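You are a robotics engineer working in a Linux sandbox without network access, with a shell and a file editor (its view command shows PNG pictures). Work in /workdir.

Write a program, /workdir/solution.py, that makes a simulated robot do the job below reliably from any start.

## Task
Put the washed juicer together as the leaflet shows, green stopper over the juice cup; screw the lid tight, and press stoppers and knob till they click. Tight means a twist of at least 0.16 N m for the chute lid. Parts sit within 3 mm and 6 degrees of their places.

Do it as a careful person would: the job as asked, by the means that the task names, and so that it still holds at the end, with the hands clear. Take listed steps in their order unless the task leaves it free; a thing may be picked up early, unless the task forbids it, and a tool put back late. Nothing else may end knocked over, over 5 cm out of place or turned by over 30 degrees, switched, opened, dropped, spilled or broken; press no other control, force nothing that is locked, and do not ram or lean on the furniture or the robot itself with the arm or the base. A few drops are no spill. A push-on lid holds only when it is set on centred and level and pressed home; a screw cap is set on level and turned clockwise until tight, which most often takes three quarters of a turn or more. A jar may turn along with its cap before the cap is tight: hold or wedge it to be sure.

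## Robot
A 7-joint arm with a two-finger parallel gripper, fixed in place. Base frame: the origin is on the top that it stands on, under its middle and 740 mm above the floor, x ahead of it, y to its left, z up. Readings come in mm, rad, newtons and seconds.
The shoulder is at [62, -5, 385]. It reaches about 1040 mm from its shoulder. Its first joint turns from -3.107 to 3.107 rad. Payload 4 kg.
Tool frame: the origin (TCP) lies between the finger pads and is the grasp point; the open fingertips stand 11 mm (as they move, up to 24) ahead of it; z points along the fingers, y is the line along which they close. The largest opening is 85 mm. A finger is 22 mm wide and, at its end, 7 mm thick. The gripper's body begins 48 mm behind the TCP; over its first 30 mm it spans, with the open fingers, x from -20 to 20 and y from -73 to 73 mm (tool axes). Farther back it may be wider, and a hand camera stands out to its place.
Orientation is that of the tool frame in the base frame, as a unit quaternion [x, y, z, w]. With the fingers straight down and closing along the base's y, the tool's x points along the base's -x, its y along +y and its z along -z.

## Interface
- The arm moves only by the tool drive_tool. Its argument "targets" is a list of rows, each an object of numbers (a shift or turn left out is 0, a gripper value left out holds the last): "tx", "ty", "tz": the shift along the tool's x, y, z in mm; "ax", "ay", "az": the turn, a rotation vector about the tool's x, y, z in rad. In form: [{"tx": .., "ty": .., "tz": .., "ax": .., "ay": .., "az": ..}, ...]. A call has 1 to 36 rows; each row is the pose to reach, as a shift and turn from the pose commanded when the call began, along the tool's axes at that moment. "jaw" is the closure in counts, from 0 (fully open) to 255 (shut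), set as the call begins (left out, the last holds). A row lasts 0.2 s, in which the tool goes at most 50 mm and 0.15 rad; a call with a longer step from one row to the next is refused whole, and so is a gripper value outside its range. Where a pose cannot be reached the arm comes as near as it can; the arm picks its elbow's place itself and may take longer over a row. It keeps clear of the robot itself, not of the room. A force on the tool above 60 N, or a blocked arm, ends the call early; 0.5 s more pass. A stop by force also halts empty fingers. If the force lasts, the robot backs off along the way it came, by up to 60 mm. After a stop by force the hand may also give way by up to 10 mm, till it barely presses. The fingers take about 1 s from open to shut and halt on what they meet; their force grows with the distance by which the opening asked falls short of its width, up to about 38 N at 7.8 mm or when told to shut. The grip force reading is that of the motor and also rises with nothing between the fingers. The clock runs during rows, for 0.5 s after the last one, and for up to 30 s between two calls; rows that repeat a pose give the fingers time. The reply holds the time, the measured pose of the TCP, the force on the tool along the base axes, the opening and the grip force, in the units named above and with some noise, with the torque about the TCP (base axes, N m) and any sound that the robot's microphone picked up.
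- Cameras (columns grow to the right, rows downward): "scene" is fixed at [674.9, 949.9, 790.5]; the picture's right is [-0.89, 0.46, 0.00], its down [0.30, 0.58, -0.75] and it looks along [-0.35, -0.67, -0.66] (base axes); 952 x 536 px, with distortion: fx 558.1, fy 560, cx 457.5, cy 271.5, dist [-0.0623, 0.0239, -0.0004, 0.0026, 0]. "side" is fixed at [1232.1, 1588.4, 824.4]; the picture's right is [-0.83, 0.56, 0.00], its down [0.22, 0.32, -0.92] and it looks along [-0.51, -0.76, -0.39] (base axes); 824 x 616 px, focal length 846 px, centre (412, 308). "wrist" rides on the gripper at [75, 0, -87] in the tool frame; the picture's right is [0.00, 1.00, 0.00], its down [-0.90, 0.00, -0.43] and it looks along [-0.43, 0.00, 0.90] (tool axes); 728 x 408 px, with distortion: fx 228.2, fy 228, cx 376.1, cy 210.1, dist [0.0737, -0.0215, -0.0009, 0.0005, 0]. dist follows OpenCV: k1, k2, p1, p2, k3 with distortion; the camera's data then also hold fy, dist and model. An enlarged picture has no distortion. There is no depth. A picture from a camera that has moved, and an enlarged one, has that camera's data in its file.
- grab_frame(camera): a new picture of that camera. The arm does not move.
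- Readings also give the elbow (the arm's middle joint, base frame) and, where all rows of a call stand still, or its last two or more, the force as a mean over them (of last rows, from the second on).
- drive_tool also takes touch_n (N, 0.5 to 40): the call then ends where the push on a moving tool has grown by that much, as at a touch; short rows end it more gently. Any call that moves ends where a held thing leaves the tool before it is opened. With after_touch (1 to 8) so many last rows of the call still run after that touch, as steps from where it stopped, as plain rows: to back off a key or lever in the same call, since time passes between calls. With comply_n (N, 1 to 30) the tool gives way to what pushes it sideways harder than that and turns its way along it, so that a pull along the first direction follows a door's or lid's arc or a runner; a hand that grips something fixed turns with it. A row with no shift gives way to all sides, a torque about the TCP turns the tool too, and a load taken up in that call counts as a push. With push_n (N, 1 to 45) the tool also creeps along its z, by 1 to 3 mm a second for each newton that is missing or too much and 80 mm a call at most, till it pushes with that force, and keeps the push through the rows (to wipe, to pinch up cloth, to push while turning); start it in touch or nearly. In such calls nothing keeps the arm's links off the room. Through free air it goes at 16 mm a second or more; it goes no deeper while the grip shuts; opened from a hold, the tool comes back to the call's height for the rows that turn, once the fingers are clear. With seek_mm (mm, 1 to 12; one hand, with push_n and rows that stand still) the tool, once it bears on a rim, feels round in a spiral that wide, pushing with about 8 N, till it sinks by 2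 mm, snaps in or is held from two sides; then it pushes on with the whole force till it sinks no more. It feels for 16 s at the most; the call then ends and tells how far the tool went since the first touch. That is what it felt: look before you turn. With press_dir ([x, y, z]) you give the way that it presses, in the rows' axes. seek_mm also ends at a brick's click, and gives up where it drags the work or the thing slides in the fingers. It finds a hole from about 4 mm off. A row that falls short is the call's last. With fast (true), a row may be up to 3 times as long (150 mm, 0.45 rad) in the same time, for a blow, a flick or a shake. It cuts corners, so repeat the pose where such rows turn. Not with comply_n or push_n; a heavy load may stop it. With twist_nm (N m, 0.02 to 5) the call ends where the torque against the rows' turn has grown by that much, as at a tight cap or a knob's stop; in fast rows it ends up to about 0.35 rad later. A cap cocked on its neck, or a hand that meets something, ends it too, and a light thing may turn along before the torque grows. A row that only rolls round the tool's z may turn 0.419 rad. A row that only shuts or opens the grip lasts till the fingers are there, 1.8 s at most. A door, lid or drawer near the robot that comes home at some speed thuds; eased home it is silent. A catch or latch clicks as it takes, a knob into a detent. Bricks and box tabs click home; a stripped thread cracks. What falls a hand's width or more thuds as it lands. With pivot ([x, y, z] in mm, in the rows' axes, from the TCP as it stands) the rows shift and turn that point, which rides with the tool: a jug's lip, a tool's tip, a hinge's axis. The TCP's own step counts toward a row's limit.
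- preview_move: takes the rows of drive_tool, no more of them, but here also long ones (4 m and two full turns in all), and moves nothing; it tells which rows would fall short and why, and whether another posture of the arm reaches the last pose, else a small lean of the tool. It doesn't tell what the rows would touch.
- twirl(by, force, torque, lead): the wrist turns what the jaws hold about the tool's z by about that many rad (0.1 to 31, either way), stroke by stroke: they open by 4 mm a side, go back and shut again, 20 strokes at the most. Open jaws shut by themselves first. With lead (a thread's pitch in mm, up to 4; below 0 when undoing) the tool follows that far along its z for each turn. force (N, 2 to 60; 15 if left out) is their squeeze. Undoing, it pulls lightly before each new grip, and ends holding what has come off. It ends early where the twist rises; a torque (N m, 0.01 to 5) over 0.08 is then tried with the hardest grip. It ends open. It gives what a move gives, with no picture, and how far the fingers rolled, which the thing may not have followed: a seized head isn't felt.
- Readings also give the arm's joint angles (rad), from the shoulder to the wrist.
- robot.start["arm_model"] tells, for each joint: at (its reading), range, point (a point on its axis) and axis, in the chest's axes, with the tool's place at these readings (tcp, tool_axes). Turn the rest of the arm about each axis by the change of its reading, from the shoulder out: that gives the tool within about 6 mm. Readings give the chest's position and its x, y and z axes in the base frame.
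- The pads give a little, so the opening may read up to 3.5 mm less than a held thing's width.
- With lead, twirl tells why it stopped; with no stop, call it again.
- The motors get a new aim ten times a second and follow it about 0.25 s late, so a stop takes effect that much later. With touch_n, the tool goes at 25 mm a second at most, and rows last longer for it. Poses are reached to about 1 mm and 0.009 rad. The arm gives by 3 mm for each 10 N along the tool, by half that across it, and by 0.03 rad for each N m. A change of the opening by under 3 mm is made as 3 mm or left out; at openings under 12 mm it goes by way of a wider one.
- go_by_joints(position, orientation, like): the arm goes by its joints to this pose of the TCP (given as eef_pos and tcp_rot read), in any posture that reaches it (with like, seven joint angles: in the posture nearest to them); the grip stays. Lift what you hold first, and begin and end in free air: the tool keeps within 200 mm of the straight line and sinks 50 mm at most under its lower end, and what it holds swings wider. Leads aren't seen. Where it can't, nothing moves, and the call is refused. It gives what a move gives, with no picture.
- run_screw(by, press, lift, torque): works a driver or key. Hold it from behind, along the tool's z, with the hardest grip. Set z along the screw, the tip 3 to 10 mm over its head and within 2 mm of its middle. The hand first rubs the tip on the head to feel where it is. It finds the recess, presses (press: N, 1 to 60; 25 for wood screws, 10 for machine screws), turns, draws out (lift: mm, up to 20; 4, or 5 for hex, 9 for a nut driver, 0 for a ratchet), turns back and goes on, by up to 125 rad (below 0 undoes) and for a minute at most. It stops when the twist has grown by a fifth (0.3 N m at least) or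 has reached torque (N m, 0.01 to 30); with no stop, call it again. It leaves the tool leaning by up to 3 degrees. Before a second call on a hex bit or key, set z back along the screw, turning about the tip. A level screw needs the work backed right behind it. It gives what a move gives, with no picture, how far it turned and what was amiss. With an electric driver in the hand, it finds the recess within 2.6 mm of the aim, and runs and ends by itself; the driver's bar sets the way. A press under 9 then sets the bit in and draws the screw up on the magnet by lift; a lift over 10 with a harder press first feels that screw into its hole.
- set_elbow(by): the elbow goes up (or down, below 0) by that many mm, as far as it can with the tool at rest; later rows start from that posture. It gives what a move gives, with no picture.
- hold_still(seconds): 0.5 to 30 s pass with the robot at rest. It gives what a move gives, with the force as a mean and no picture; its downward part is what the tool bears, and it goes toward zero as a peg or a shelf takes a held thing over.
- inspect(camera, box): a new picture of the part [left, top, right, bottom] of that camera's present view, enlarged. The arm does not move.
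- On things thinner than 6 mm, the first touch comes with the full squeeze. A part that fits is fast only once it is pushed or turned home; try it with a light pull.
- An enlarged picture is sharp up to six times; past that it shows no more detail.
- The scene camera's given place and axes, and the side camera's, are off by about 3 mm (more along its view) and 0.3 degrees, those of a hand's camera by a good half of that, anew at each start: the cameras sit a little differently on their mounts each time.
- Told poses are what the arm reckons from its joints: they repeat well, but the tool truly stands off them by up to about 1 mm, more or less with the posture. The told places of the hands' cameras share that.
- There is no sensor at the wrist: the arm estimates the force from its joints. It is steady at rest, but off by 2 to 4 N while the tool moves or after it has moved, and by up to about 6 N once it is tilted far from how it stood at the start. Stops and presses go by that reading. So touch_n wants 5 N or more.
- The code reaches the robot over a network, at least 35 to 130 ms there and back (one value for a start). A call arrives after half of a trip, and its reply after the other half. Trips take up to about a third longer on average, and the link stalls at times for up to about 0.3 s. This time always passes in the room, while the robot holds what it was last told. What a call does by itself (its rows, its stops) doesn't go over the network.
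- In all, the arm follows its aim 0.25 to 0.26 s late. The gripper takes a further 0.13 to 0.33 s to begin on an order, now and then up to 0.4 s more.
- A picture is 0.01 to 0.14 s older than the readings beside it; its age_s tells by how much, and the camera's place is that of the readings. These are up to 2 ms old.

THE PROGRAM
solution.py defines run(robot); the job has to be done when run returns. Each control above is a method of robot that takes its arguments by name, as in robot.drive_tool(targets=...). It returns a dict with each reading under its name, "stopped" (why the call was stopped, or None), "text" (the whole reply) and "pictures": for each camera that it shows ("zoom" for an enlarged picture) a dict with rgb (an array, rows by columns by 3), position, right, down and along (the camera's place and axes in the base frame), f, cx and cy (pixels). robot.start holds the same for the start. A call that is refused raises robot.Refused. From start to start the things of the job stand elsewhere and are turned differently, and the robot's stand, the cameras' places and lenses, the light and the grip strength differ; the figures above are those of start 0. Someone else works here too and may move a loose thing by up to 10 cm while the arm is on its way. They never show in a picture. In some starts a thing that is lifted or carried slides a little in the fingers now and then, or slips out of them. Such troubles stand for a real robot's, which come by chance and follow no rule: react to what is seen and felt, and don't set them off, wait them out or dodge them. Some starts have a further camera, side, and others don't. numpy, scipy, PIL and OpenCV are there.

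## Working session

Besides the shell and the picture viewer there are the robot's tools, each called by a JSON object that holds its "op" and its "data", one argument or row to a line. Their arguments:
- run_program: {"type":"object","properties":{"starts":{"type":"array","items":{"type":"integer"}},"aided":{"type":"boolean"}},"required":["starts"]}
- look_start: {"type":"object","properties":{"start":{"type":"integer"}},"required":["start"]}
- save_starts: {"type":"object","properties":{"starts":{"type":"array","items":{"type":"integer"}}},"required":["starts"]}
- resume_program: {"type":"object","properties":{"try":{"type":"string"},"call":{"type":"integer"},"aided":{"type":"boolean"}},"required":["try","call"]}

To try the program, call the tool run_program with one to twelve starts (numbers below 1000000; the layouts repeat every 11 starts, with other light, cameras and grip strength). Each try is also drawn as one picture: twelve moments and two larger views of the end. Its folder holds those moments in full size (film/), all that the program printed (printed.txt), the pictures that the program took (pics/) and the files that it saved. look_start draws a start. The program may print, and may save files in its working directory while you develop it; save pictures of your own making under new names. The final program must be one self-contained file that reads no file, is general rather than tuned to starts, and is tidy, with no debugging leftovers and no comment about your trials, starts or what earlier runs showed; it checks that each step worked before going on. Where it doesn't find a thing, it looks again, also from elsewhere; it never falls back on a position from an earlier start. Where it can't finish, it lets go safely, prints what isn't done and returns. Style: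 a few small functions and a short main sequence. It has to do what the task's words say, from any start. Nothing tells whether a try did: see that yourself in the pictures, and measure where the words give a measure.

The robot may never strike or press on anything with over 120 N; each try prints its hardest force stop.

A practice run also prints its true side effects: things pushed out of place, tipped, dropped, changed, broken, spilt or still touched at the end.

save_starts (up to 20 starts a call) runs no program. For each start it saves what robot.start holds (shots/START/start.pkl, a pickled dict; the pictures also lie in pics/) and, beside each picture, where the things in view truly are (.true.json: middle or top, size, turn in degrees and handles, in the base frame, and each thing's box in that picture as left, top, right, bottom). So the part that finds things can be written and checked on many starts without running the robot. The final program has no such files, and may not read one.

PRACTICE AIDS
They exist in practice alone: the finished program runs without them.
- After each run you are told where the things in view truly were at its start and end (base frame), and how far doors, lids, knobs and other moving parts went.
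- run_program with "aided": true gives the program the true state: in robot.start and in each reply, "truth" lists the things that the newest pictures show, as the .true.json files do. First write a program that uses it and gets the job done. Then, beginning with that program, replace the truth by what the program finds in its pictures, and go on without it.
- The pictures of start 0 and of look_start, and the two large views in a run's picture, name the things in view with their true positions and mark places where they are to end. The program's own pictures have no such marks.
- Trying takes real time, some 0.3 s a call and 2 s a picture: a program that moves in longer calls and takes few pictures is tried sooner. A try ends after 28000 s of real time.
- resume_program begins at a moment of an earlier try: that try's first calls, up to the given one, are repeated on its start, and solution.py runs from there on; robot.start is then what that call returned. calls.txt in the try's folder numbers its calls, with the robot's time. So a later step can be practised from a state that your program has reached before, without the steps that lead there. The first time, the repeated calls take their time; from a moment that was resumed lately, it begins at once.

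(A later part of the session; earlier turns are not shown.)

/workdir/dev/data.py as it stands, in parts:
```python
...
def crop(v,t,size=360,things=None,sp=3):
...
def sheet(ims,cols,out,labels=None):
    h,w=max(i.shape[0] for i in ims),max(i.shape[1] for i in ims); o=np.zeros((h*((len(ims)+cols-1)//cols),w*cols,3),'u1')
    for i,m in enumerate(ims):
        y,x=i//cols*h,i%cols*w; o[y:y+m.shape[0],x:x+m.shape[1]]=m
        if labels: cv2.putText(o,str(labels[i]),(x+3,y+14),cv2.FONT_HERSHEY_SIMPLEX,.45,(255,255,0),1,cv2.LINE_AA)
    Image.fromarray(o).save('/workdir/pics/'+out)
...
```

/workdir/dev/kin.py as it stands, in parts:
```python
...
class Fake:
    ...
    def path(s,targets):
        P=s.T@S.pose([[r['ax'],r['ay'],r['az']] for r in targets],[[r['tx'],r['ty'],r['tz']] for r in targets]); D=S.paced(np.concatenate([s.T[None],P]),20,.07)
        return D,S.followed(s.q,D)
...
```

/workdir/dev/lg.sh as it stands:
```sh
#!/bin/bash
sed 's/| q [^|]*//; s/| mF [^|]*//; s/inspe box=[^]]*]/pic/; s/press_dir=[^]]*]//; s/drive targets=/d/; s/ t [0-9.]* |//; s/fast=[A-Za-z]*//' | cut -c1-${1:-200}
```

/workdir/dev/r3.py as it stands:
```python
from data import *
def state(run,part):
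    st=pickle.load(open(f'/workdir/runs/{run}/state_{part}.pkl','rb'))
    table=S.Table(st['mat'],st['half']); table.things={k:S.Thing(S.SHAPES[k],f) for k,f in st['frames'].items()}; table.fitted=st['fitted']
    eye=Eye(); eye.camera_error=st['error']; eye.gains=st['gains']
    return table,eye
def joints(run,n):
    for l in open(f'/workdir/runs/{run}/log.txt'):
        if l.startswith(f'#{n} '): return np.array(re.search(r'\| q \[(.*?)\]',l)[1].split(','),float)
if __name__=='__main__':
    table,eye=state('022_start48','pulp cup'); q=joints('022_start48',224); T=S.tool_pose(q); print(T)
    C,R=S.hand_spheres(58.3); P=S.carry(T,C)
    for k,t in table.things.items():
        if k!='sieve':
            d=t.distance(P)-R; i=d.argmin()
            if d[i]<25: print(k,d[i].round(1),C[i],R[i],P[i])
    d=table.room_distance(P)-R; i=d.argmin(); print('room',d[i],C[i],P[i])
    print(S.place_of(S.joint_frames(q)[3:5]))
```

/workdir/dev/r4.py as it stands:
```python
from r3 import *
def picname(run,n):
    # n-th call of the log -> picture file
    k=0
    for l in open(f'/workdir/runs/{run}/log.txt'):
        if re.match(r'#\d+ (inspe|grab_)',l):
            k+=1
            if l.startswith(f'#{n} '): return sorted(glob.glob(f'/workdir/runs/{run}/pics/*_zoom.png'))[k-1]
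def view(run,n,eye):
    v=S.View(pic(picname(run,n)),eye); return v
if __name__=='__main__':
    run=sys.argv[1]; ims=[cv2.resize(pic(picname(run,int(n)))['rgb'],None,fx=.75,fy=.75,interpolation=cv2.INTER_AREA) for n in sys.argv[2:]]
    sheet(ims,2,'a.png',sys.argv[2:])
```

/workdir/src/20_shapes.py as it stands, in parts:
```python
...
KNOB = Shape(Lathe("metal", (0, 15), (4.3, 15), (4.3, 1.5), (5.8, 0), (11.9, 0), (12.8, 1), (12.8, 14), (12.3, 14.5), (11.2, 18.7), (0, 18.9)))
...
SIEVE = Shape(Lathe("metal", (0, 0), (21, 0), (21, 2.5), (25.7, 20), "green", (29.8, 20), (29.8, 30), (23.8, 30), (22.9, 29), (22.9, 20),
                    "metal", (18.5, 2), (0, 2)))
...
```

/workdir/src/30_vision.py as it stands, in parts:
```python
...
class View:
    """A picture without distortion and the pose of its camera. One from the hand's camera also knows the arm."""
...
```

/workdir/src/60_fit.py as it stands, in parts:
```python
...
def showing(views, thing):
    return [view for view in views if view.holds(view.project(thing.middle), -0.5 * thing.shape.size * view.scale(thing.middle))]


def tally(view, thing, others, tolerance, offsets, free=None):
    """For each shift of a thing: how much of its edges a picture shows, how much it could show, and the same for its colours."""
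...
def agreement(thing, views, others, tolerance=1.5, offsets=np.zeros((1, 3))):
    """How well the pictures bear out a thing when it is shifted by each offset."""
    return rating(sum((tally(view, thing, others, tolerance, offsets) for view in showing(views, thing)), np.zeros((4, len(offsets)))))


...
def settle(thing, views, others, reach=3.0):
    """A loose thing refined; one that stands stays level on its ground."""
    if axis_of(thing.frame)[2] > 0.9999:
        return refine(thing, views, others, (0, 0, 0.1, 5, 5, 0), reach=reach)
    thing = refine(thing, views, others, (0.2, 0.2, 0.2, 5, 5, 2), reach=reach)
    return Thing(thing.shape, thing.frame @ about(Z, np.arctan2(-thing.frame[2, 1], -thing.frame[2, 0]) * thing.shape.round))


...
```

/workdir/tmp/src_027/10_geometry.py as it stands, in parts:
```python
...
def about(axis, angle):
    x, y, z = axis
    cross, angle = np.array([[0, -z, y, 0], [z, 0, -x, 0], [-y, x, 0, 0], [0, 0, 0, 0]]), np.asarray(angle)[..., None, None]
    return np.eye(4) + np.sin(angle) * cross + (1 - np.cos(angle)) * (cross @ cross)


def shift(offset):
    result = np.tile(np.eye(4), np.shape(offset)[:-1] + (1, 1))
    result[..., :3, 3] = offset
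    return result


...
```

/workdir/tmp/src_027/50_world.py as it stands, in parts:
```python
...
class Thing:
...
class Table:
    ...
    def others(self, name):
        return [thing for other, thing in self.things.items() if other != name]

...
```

```bash
cd /workdir
grep -E "^(cam|found knob|study|plan|before|TROUBLE|held|doubt)|inspe" runs/028_start88/log.txt | sed 's/box=[^]]*]//' | sed -n 17,90p | cut -c1-150; grep -E "^(found knob|study knob|before knob)" runs/027_start66/log.txt runs/026_start66/log.txt| cut -c1-170
```

```text
#32 inspe   
#33 inspe   
cam [0.86 0.35 2.51] [ 1.12 -3.19 -2.87] [1.12 1.08 1.05] mat [448.72 178.88] [ -0.1  -49.91 -12.  ]
found knob [423.71 509.33  12.47] [ 0.64  0.77 -0.03]
#36 inspe   TRUE [552.0, -45.0, 13.0] tilt 90 yaw 96.0
#39 inspe   TRUE [552.0, -45.0, 13.0] tilt 90 yaw 96.0
#41 inspe   TRUE [552.0, -45.0, 13.0] tilt 90 yaw 96.0
study knob [0.52] [435.39 502.42  13.85] [-0.81 -0.56  0.2 ]
plan knob 10 inf
TROUBLE knob: I can't get the fingers round it
#44 inspe   TRUE [552.0, -45.0, 13.0] tilt 90 yaw 96.0
#46 inspe   TRUE [552.0, -45.0, 13.0] tilt 90 yaw 96.0
#48 inspe   TRUE [552.0, -45.0, 13.0] tilt 90 yaw 96.0
#50 inspe   TRUE [552.0, -45.0, 13.0] tilt 90 yaw 96.0
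#52 inspe   TRUE [552.0, -45.0, 13.0] tilt 90 yaw 96.0
#55 inspe   TRUE [552.0, -45.0, 13.0] tilt 90 yaw 96.0
study knob [0.59] [439.98 490.59  24.6 ] [ 0.02 -1.    0.04]
plan knob 10 inf
TROUBLE knob: I can't get the fingers round it
#59 inspe   TRUE [552.0, -45.0, 13.0] tilt 90 yaw 96.0
#62 inspe   TRUE [552.0, -45.0, 13.0] tilt 90 yaw 96.0
#64 inspe   TRUE [552.0, -45.0, 13.0] tilt 90 yaw 96.0
study knob [0.56] [439.67 490.53  25.97] [-0.03  1.   -0.08]
plan knob 10 inf
TROUBLE knob: I can't get the fingers round it
#67 inspe   TRUE [552.0, -45.0, 13.0] tilt 90 yaw 96.0
#69 inspe   TRUE [552.0, -45.0, 13.0] tilt 90 yaw 96.0
#72 inspe   TRUE [552.0, -45.0, 13.0] tilt 90 yaw 96.0
study knob [0.58] [440.27 490.39  25.08] [ 0.07 -0.98  0.17]
plan knob 10 inf
TROUBLE knob: I can't get the fingers round it
#75 inspe   TRUE [552.0, -45.0, 13.0] tilt 90 yaw 96.0
#78 inspe   TRUE [552.0, -45.0, 13.0] tilt 90 yaw 96.0
#80 inspe   TRUE [552.0, -45.0, 13.0] tilt 90 yaw 96.0
#82 inspe   TRUE [552.0, -45.0, 13.0] tilt 90 yaw 96.0
#85 inspe   TRUE [552.0, -45.0, 13.0] tilt 90 yaw 96.0
#87 inspe   TRUE [552.0, -45.0, 13.0] tilt 90 yaw 96.0
study knob [0.54] [440.53 491.07  25.14] [-0.02  1.   -0.02]
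plan knob 10 inf
TROUBLE knob: I can't get the fingers round it
#90 inspe   TRUE [552.0, -45.0, 13.0] tilt 90 yaw 96.0
#92 inspe   TRUE [552.0, -45.0, 13.0] tilt 90 yaw 96.0
#94 inspe   TRUE [552.0, -45.0, 13.0] tilt 90 yaw 96.0
#96 inspe   TRUE [552.0, -45.0, 13.0] tilt 90 yaw 96.0
#98 inspe   TRUE [552.0, -45.0, 13.0] tilt 90 yaw 96.0
#101 inspe   TRUE [552.0, -45.0, 13.0] tilt 90 yaw 96.0
study knob [0.58] [442.75 491.62  25.46] [ 0.55 -0.83 -0.06]
plan knob 10 13.1
#103 inspe   TRUE [552.0, -45.0, 13.0] tilt 90 yaw 96.0
doubtful [] []
#104 inspe   TRUE [552.0, -45.0, 13.0] tilt 90 yaw 96.0
before knob 0.38 0.46 [-1. -3.  0.] [442.75 491.62  25.04] [ 0.55 -0.83 -0.06]
TROUBLE knob: the fingers closed to 19.6 mm
#116 inspe   TRUE [552.0, -45.0, 13.0] tilt 90 yaw 96.0
#120 inspe   TRUE [552.0, -45.0, 13.0] tilt 90 yaw 96.0
#122 inspe   TRUE [552.0, -45.0, 13.0] tilt 90 yaw 96.0
#124 inspe   TRUE [552.0, -45.0, 13.0] tilt 90 yaw 96.0
#127 inspe   TRUE [552.0, -45.0, 13.0] tilt 90 yaw 96.0
#129 inspe   TRUE [552.0, -45.0, 13.0] tilt 90 yaw 96.0
study knob [0.59] [441.77 490.23  23.3 ] [ 0.48 -0.87  0.09]
plan knob 10 13.2
#131 inspe   TRUE [552.0, -45.0, 13.0] tilt 90 yaw 96.0
doubtful [] []
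#132 inspe   TRUE [552.0, -45.0, 13.0] tilt 90 yaw 96.0
before knob 0.45 0.48 [ 2. -2.  0.] [441.77 490.23  25.48] [ 0.48 -0.87  0.09]
TROUBLE knob: the fingers closed to 19.6 mm
#142 inspe   TRUE [552.0, -45.0, 13.0] tilt 90 yaw 96.0
#144 inspe   TRUE [552.0, -45.0, 13.0] tilt 90 yaw 96.0
#146 inspe   TRUE [552.0, -45.0, 13.0] tilt 90 yaw 96.0
#148 inspe   TRUE [552.0, -45.0, 13.0] tilt 90 yaw 96.0
#150 inspe   TRUE [552.0, -45.0, 13.0] tilt 90 yaw 96.0
#152 inspe   TRUE [552.0, -45.0, 13.0] tilt 90 yaw 96.0
#155 inspe   TRUE [552.0, -45.0, 13.0] tilt 90 yaw 96.0
study knob [0.52] [433.37 502.79  23.65] [-0.77 -0.64  0.06]
runs/027_start66/log.txt:found knob [545.04 -46.92  12.65] [0.32 0.03 0.95]
runs/027_start66/log.txt:study knob [0.52] [550.71 -45.73  13.87] [ 0.99  0.12 -0.  ]
runs/027_start66/log.txt:before knob 0.35 0.42 [-1.  1.  0.] [550.71 -45.73  12.81] [ 0.99  0.12 -0.  ]
runs/027_start66/log.txt:study knob [0.41] [245.23 220.19  30.45] [0. 0. 1.]
runs/026_start66/log.txt:found knob [548.67 -46.6   14.28] [ 0.21 -0.96 -0.2 ]
runs/026_start66/log.txt:study knob [0.47] [546.33 -47.08  15.07] [-0.13  0.96  0.25]
runs/026_start66/log.txt:before knob 0.33 0.41 [0. 4. 0.] [546.33 -47.08  14.53] [-0.13  0.96  0.25]
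runs/026_start66/log.txt:study knob [0.46] [542.37 -51.67  13.6 ] [ 0.16 -0.96 -0.21]
runs/026_start66/log.txt:before knob 0.33 0.38 [-2. -1.  0.] [542.37 -51.67  13.47] [ 0.16 -0.96 -0.21]
runs/026_start66/log.txt:study knob [0.45] [543.43 -50.29  13.77] [ 0.05 -0.92 -0.4 ]
runs/026_start66/log.txt:before knob 0.25 0.37 [-1. -3.  0.] [543.43 -50.29  13.97] [ 0.05 -0.92 -0.4 ]
runs/026_start66/log.txt:study knob [0.46] [543.47 -49.8   13.77] [ 0.03 -0.93 -0.38]
runs/026_start66/log.txt:before knob 0.32 0.37 [-1. -1.  0.] [543.47 -49.8   13.86] [ 0.03 -0.93 -0.38]
runs/026_start66/log.txt:study knob [0.47] [543.58 -50.34  13.72] [ 0.03 -0.92 -0.4 ]
runs/026_start66/log.txt:before knob 0.21 0.32 [-2. -3.  0.] [543.58 -50.34  13.95] [ 0.03 -0.92 -0.4 ]
runs/026_start66/log.txt:study knob [0.46] [543.81 -50.33  13.42] [ 0.07 -0.91 -0.4 ]
runs/026_start66/log.txt:before knob 0.3 0.44 [-3. -3.  0.] [543.81 -50.33  13.98] [ 0.07 -0.91 -0.4 ]
runs/026_start66/log.txt:study knob [0.47] [543.55 -50.62  14.14] [ 0.03 -0.91 -0.4 ]
runs/026_start66/log.txt:before knob 0.3 0.4 [-1. -3.  0.] [543.55 -50.62  13.98] [ 0.03 -0.91 -0.4 ]
runs/026_start66/log.txt:study knob [0.46] [543.81 -50.42  13.83] [ 0.03 -0.92 -0.4 ]
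runs/026_start66/log.txt:before knob 0.37 0.45 [-2. -2.  0.] [543.81 -50.42  13.96] [ 0.03 -0.92 -0.4 ]
runs/026_start66/log.txt:study knob [0.44] [543.74 -51.74  14.04] [-0.01 -0.98 -0.22]
runs/026_start66/log.txt:before knob 0.32 0.46 [-3. -1.  0.] [543.74 -51.74  13.49] [-0.01 -0.98 -0.22]
runs/026_start66/log.txt:study knob [0.42] [543.14 -51.26  12.63] [ 0.01 -0.86 -0.51]
runs/026_start66/log.txt:before knob 0.31 0.49 [-3. -1.  0.] [543.14 -51.26  14.34] [ 0.01 -0.86 -0.51]
runs/026_start66/log.txt:study knob [0.46] [543.44 -51.44  12.94] [ 0.04 -0.87 -0.49]
runs/026_start66/log.txt:before knob 0.38 0.4 [-3. -2.  0.] [543.44 -51.44  14.31] [ 0.04 -0.87 -0.49]
runs/026_start66/log.txt:study knob [0.45] [541.14 -54.54  12.33] [ 0.02 -0.94 -0.33]
runs/026_start66/log.txt:before knob 0.4 0.45 [-1.  1.  0.] [541.14 -54.54  13.62] [ 0.02 -0.94 -0.33]
```

```bash
cd /workdir/dev; export OMP_NUM_THREADS=1 OPENBLAS_NUM_THREADS=1; grep -E "^found" ../runs/028_start88/log.txt; cat > v1.py <<'EOF'
from r4 import *
run='028_start88'; table,eye=state(run,'survey')
vs=[S.View(pic(f),eye) for f in sorted(glob.glob(f'/workdir/runs/{run}/pics/*_zoom.png'))[:10]]
true=S.Thing(S.KNOB,S.shift((552,-45,12.8))@S.about(S.Z,.1)@S.about(S.Y,np.pi/2)@S.shift(-S.KNOB.middle))
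ims=[];lab=[]
for t in (table.things['knob'],true):
    o=table.others('knob')
    print(S.agreement(t,vs,o),S.agreement(S.settle(t,vs,o),vs,o))
    for v in S.showing(vs,t)[:4]:
        big=S.Thing(S.SIEVE,S.shift(t.middle-S.SIEVE.middle))
        ims+= [crop(v,big,300,[]),crop(v,big,300,[t])]; lab+=[str(S.tally(v,t,o,1.5,np.zeros((1,3)))[:,0].round()),'']
for n in (64,67,69): ims.append(crop(view(run,n,eye),S.Thing(S.SIEVE,S.shift((440,490,10))),300,[S.Thing(S.KNOB,S.shift((439.67,490.53,25.97))@S.about(S.X,-np.pi/2)@S.shift(-S.KNOB.middle))])); lab.append(n)
sheet(ims,5,'a.png',lab)
EOF
timeout 300 python3 v1.py
```

```text
found base [301.7   96.35  88.  ] [0. 0. 1.]
found hopper [218.32 475.14  32.  ] [0. 0. 1.]
found lid [236.96 326.29  68.  ] [0. 0. 1.]
found drum [ 197.77 -203.91   39.5 ] [0. 0. 1.]
found strainer [451.46 -70.02  51.5 ] [0. 0. 1.]
found pulp cup [ 517.3  -215.62   54.5 ] [0. 0. 1.]
found pusher [391.29 592.15  19.24] [0.01 1.   0.05]
found auger [522.26 289.41  48.  ] [0. 0. 1.]
found wiper [ 411.41 -235.5    45.  ] [0. 0. 1.]
found sieve [525.12 504.95  27.  ] [0. 0. 1.]
found brush [442.27 491.15  60.  ] [0. 0. 1.]
found seal [490.59   3.81  22.  ] [0. 0. 1.]
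found green stopper [ 377.91 -128.14   21.2 ] [0.99 0.16 0.01]
found yellow stopper [424.77 135.94  20.69] [-0.32  0.95 -0.01]
found juice cup [420.85  71.76  54.5 ] [0. 0. 1.]
found stand [461.87 196.4   17.  ] [0. 0. 1.]
found other stand [461.65  -3.44  17.  ] [0. 0. 1.]
found knob [423.71 509.33  12.47] [ 0.64  0.77 -0.03]
[0.43] [0.41]
[0.43] [0.47]
```

View /workdir/pics/a.png

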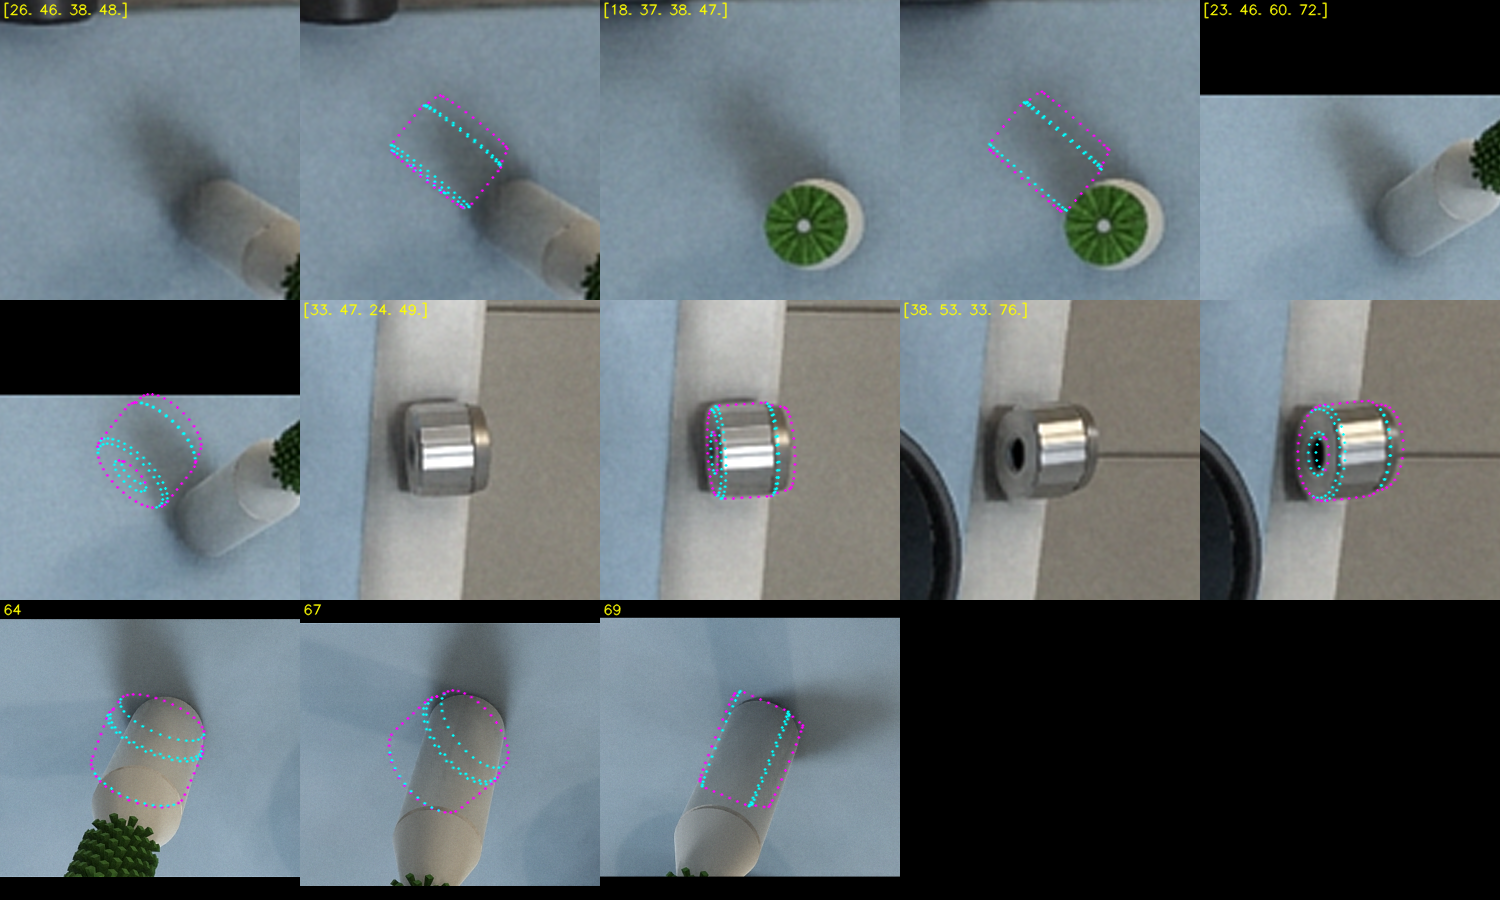

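```bash
cd /workdir/dev; export OMP_NUM_THREADS=1 OPENBLAS_NUM_THREADS=1; cat > v2.py <<'EOF'
from r4 import *
def grad(v):
    dx,dy=(cv2.Sobel(v.smooth,cv2.CV_32F,*o,scale=8) for o in ((1,0),(0,1))); return dx,dy,np.sqrt(dx**2+dy**2).max(2)
if __name__=='__main__':
    for run in sorted(glob.glob('/workdir/runs/02[78]_start*')):
        run=os.path.basename(run); table,eye=state(run,'survey'); fs=sorted(glob.glob(f'/workdir/runs/{run}/pics/*_zoom.png'))
        out=[]
        for f in (fs[2],fs[6],fs[20],fs[21]):
            v=S.View(pic(f),eye); dx,dy,g=grad(v); out+=[np.percentile(g,30),100*(cv2.Canny(dx.astype(np.int16),dy.astype(np.int16),64,128,L2gradient=True)>0).mean()]
        print(run,v.rgb.shape,np.round(out,1))
    run='028_start88'; table,eye=state(run,'survey'); ims=[]
    t=table.things['knob']; vs=S.showing([S.View(pic(f),eye) for f in sorted(glob.glob(f'/workdir/runs/{run}/pics/*_zoom.png'))[:10]],t)
    for v in (vs[0],view(run,64,eye)):
        dx,dy,g=grad(v); e=cv2.Canny(dx.astype(np.int16),dy.astype(np.int16),64,128,L2gradient=True)>0
        im=v.rgb.copy(); im[e]=(255,0,0); ims+=[cv2.resize(v.rgb,(728,408),interpolation=cv2.INTER_AREA),cv2.resize(im,(728,408),interpolation=cv2.INTER_AREA)]
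    sheet(ims,2,'a.png')
EOF
timeout 300 python3 v2.py
```

```text
027_start60 (409, 728, 3) [24.6  4.1 26.1  5.6 24.9  4.6 20.9  3.2]
027_start63 (409, 728, 3) [25.8  5.7 22.3  4.2 20.7  4.  18.1  4. ]
027_start66 (409, 728, 3) [30.1  4.7 31.   5.6 28.1  3.9 27.8  4.6]
027_start67 (409, 728, 3) [23.7  4.7 24.8  5.  21.   3.5 19.7  3.3]
027_start71 (409, 728, 3) [54.3 12.6 58.6 14.2 53.8 12.2 49.8 11. ]
027_start74 (409, 728, 3) [57.5 12.5 52.5 10.8 51.2 10.1 50.1  8.9]
027_start75 (409, 728, 3) [39.5  5.  42.4  7.  39.6  5.6 38.2  4.4]
027_start76 (409, 728, 3) [32.7  5.8 31.1  5.  28.7  4.1 25.9  2.1]
027_start80 (409, 728, 3) [22.2  4.3 23.7  5.3 20.5  3.  18.8  3. ]
027_start81 (409, 728, 3) [28.   4.6 34.1  6.  27.   3.4 23.1  1.8]
028_start88 (409, 728, 3) [45.2  6.9 46.5  7.7 41.2  5.1 39.3  3.6]
028_start89 (409, 728, 3) [50.9  9.5 51.4  9.7 56.1 12.  44.4  6.2]
028_start90 (409, 728, 3) [29.8  4.8 30.3  4.9 33.8  7.8 27.8  2.4]
028_start91 (409, 728, 3) [37.8  7.  33.4  5.  35.   6.6 30.8  2. ]
028_start92 (409, 728, 3) [43.3  7.  39.6  5.6 42.3  7.3 37.8  3.9]
028_start93 (409, 728, 3) [26.6  4.  29.7  5.2 30.2  6.4 25.3  1.2]
028_start94 (409, 728, 3) [25.6  4.  24.8  4.1 26.6  5.4 21.7  1.5]
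028_start95 (409, 728, 3) [46.5  7.3 48.7  8.3 60.7 12.  46.1  7.7]
028_start96 (409, 728, 3) [39.   6.7 35.2  4.9 41.3  8.5 35.6  4.5]
028_start97 (409, 728, 3) [33.3  5.2 29.5  4.  31.7  5.3 27.2  2.1]
028_start98 (409, 728, 3) [20.5  4.5 20.8  4.7 20.6  5.5 15.8  2. ]
```

View /workdir/pics/a.png

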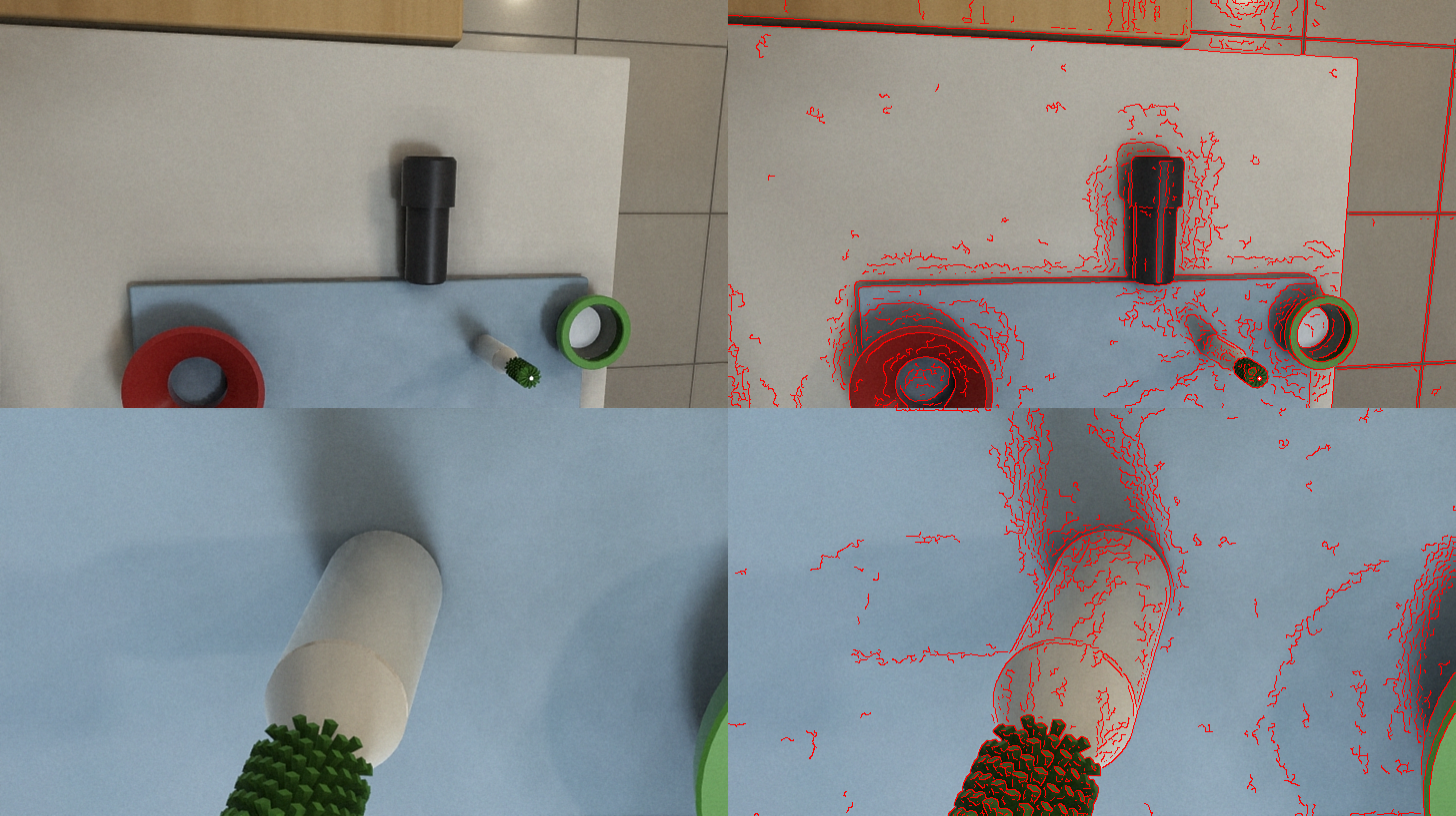

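```bash
cd /workdir/dev; cat s5.py; cat s11.py
```

```text
# redo the first search on saved survey pictures
from r4 import *
import time
from multiprocessing import Pool
def one(run):
    cv2.setNumThreads(1); t0=time.process_time()
    table,eye=state(run,'survey'); old=dict(table.things); table.things={'base':old['base']}
    vs=[S.View(pic(f),eye) for f in sorted(glob.glob(f'/workdir/runs/{run}/pics/*_zoom.png'))[:10]]; out=[]
    for n in list(S.SHAPES)[1:]:
        sc,t=S.search(n,vs,table)
        if sc>S.FOUND: table.things[n]=t
        d=S.length(t.middle-old[n].middle) if t and n in old else -1
        if sc<.48 or abs(d)>2: out.append(f'{n} {sc:.2f} d{d:.0f}')
    return f'{run} {out} {time.process_time()-t0:.0f}s'
if __name__=='__main__':
    with Pool(2) as p:
        for o in p.imap(one,sys.argv[1:]): print(o,flush=True)
# first study of every non-upright or metal part in logged runs, from right and wrong guesses
from r4 import *
import time
from multiprocessing import Pool
names=list(S.PARTS)
def cases():
    for f in sorted(glob.glob('/workdir/runs/02[1236]_start*/log.txt')):
        run=f.split('/')[-2]; L=open(f).read().split('\n'); 
        for i,l in enumerate(L):
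            if l.startswith('====='):
                name=l[6:]; ns=[]; true=None
                for m in L[i+1:]:
                    if re.match(r'#\d+ inspe',m):
                        ns.append(int(m.split()[0][1:])); k=re.search(r'TRUE \[(.*?)\] tilt (\d+)',m); true=(np.array(k[1].split(','),float),int(k[2])) if k else true
                    if m.startswith('study'):
                        k=re.match(r'study (.*?) \[(.*?)\] \[(.*?)\] \[(.*?)\]',m)
                        if true and len(ns)<4 and (true[1]>5 or name in('knob','seal')): yield run,name,ns,true,np.array(k[4].split(),float)
                        break
def one(c):
    run,name,ns,true,ax=c; cv2.setNumThreads(1); i=names.index(name); table,eye=state(run,names[i-1] if i else 'survey')
    vs=[view(run,n,eye) for n in ns]; out=[]; t0=time.process_time(); t=table.things[name]
    for turn in (0,np.pi/2) if true[1]>45 and name in('knob','seal') else (0,):
        table.things[name]=S.Thing(t.shape,S.shift(t.middle)@S.about(S.Z,turn)@S.shift(-t.middle)@t.frame)
        u=S.measure(table,name,vs); out.append(f'e {(u.middle-true[0]).round(1)} ang {np.degrees(S.angle_between(S.axis_of(u.frame),S.unit(ax))):.0f} sc {S.agreement(u,vs,table.others(name))[0]:.2f}')
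    return f'{run} {name} tilt {true[1]} '+' | '.join(out)+f' {time.process_time()-t0:.0f}s'
if __name__=='__main__':
    with Pool(2) as p:
        for o in p.imap(one,[c for c in cases() if not sys.argv[1:] or c[1] in sys.argv[1:]]): print(o,flush=True)
```

```bash
cd /workdir; wc -l src/*.py; cat src/30_vision.py
```

```text
   87 src/10_geometry.py
  205 src/20_shapes.py
  146 src/30_vision.py
  221 src/40_arm.py
  193 src/50_world.py
  163 src/60_fit.py
  187 src/70_look.py
  166 src/75_grasp.py
  164 src/80_handle.py
  105 src/85_finish.py
   57 src/90_main.py
 1694 total

# ---------------------------------------------------------------- pictures

MAT_COLOUR = np.array([135, 153, 165])
COLOURS = {  # the usual log(red / green), log(blue / green) and log(brightness / the mat's), and how much they vary
    "black": ((-0.03, 0.03, -1.2), (0.15, 0.15, 0.45)), "smoke": ((0, -0.03, -0.62), (0.08, 0.08, 0.25)),
    "grey": ((-0.01, 0, -0.2), (0.06, 0.06, 0.5)), "white": ((-0.02, -0.01, 0), (0.06, 0.06, 0.45)),
    "metal": ((-0.04, 0.01, -0.1), (0.09, 0.09, 0.6)), "clear": ((-0.07, 0.03, -0.1), (0.12, 0.12, 0.35)),
    "green": ((-0.4, -0.65, -0.3), (0.2, 0.33, 0.7)), "yellow": ((0.18, -0.9, -0.1), (0.14, 0.35, 0.6)),
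    "orange": ((0.52, -0.5, -0.1), (0.18, 0.24, 0.6)), "red": ((1.1, -0.08, -0.4), (0.38, 0.2, 0.6)),
    "brown": ((0.28, -0.25, -0.8), (0.14, 0.17, 0.45))}


def likeness(tones, colours):
    """How much each tone looks like the colour named, from 0 to 1."""
    usual, spread = np.moveaxis(np.array([COLOURS[colour] for colour in colours], np.float32).reshape(-1, 2, 3), 1, 0)
    return np.exp(-0.5 * np.sum(((tones - usual) / spread) ** 2, -1))


class View:
    """A picture without distortion and the pose of its camera. One from the hand's camera also knows the arm."""

    def __init__(self, picture, arm=None):
        self.rgb, self.f, self.centre = picture["rgb"], picture["f"], np.array([picture["cx"], picture["cy"]]) - 0.5
        if picture.get("dist") is not None:
            lens = np.array([[self.f, 0, picture["cx"]], [0, picture["fy"], picture["cy"]], [0, 0, 1]])
            self.rgb = cv2.undistort(self.rgb, lens, np.asarray(picture["dist"], float))
        axes = np.c_[picture["right"], picture["down"], picture["along"]]
        self.told = pose(Rotation.from_matrix(axes).as_rotvec(), picture["position"])
        self.arm, self.opening, self.tool = arm, arm and arm.opening, self.told @ inverse(CAMERA)
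        self.size = np.array(self.rgb.shape[1::-1])

    @property
    def camera(self):
        return self.told @ self.arm.camera_error if self.arm else self.told

    def project(self, points):
        camera = self.camera
        seen = (points - place_of(camera)) @ camera[:3, :3]
        return self.centre + self.f * seen[..., :2] / np.maximum(seen[..., 2:], 1)

    def project_shifted(self, points, offsets, free):
        """The columns and rows of the points for each offset, and whether they lie in the free part of the picture."""
        camera = self.camera
        seen, moves = np.float32((points - place_of(camera)) @ camera[:3, :3]), np.float32(offsets @ camera[:3, :3])
        x, y, z = (moves[:, None, axis] + seen[:, axis] for axis in range(3))
        zoom = np.float32(self.f) / np.maximum(z, 1)
        x, y = x * zoom + np.float32(self.centre[0]), y * zoom + np.float32(self.centre[1])
        return x, y, lookup(self.unexplained(()) if free is None else free, x, y) > 0.5

    def unexplained(self, things):
        """The picture as ones, with zeros at its border and over these things."""
        free = np.zeros(self.rgb.shape[:2], np.float32)
        free[3:-3, 3:-3] = 1
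        for thing in things:
            for solid in thing.shape.solids:
                outline = cv2.convexHull(self.project(carry(thing.frame, solid.corners)).round().astype(np.int32))
                cv2.polylines(cv2.fillConvexPoly(free, outline, 0), [outline], True, 0, 5)
        return free

    def holds(self, pixels, margin=3):
        x, y = np.moveaxis(pixels, -1, 0)
        return (x > margin) & (y > margin) & (x < self.size[0] - 1 - margin) & (y < self.size[1] - 1 - margin)

    def scale(self, point):
        """Pixels per millimetre at a point."""
        return self.f / max((point - place_of(self.camera)) @ axis_of(self.camera), 30)

    def shows(self, points, others):
        """Which points neither the fingers nor the other things hide."""
        eye = place_of(self.camera)
        centres, radii = gripper_spheres(self.opening)
        centres = carry(self.tool, centres) - eye
        along = unit(points - eye) @ centres.T
        behind_hand = (np.sum(centres ** 2, 1) - along ** 2 < (radii + 1.5) ** 2) & (along < length(points - eye)[:, None] + 4)
        return ~behind_hand.any(1) & ~hidden_by(others, points, eye)

    def outline(self, thing, others):
        """The thing's visible edge points in its own frame, the edges' normals in the picture, and weights."""
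        points, tangents, weights = thing.shape.edges(carry(inverse(thing.frame), place_of(self.camera)))
        placed = carry(thing.frame, points)
        run = self.project(carry(thing.frame, points + tangents)) - self.project(placed)
        weights = weights * np.minimum(length(run) / self.scale(thing.middle), 1)
        seen = self.shows(placed, others) | (thing.shape is PADS)
        return points[seen], (unit(run)[:, ::-1] * [1, -1])[seen], weights[seen]

    @cached_property
    def smooth(self):
        """The picture with less grain, and with the colour cast taken out."""
        return cv2.GaussianBlur((self.rgb * self.arm.gains).astype(np.float32), (0, 0), 1.2)

    @cached_property
    def tones(self):
        red, green, blue = np.moveaxis(np.log(self.smooth + 8), -1, 0)
        return np.dstack([red - green, blue - green, np.maximum(np.max([red, green, blue], 0) - np.log(np.float32(MAT_COLOUR[2])), -1.4)])

    @cached_property
    def edge_distances(self):
        """The distance to the nearest edge, for eight directions of its normal, one picture below the other."""
        dx, dy = (cv2.Sobel(self.smooth, cv2.CV_32F, *order, scale=8) for order in ((1, 0), (0, 1)))
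        edges = cv2.Canny(dx.astype(np.int16), dy.astype(np.int16), 64, 128, L2gradient=True) > 0
        angles = np.arctan2(2 * np.sum(dx * dy, 2), np.sum(dx ** 2 - dy ** 2, 2)) / 2
        return np.vstack([cv2.distanceTransform(np.uint8(~edges | (abs(np.sin(angles - angle)) > 0.4)), cv2.DIST_L2, 3)
                          for angle in full_turn(8) / 2])


def hidden_by(things, points, eye):
    """Which points these things hide from an eye."""
    hidden, rays = np.zeros(len(points), bool), unit(points - eye)
    for thing in things:
        near = length(np.cross(rays, thing.middle - eye)) < thing.shape.size
        if near.any():
            own = inverse(thing.frame)
            hidden[near] |= thing.shape.hides(carry(own, points[near]), carry(own, eye))
    return hidden


def lookup(image, x, y):
    """The image's values at these columns and rows."""
    x_rows, y_rows = (np.resize(np.float32(values), (x.size // 1024 + 1, 1024)) for values in (x, y))
    values = cv2.remap(image, x_rows, y_rows, cv2.INTER_LINEAR)
    return values.reshape(-1, *image.shape[2:])[:x.size].reshape(x.shape + image.shape[2:])


def sample(image, pixels):
    return lookup(image, pixels[..., 0], pixels[..., 1])


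def find_mat(view):
    """The pose and the half sides of the blue mat in a picture of the whole table, or None."""
    red, _, blue = np.moveaxis(cv2.blur(view.rgb, (3, 3)) + 5.0, -1, 0)
    blueness = np.log(blue / red)
    mask = (blueness > np.median(blueness) + 0.2) & (blue > 0.5 * np.median(view.rgb))
    x, y = np.meshgrid(np.arange(-400, 1200, 4.0), np.arange(-1000, 1000, 4.0))
    seen = sample(mask.astype(np.float32), view.project(np.stack([x, y, np.full_like(x, MAT_TOP)], -1))) > 0.5
    seen = ndimage.binary_opening(seen, np.ones((5, 5)))
    labels, count = ndimage.label(ndimage.binary_dilation(seen, iterations=10))
    if not count:
        return None
    inside = seen & (labels == 1 + np.argmax(np.bincount(labels[seen])[1:]))
    middle, sides, angle = cv2.minAreaRect(np.c_[x[inside], y[inside]].astype(np.float32))
    mat = pose(Z * np.radians(angle + (90 if sides[1] > sides[0] else 0)), (*middle, 0))
    if carry(inverse(mat), SHOULDER)[1] < 0:
        mat = mat @ about(Z, np.pi)
    return mat, np.sort(sides)[::-1] / 2
```

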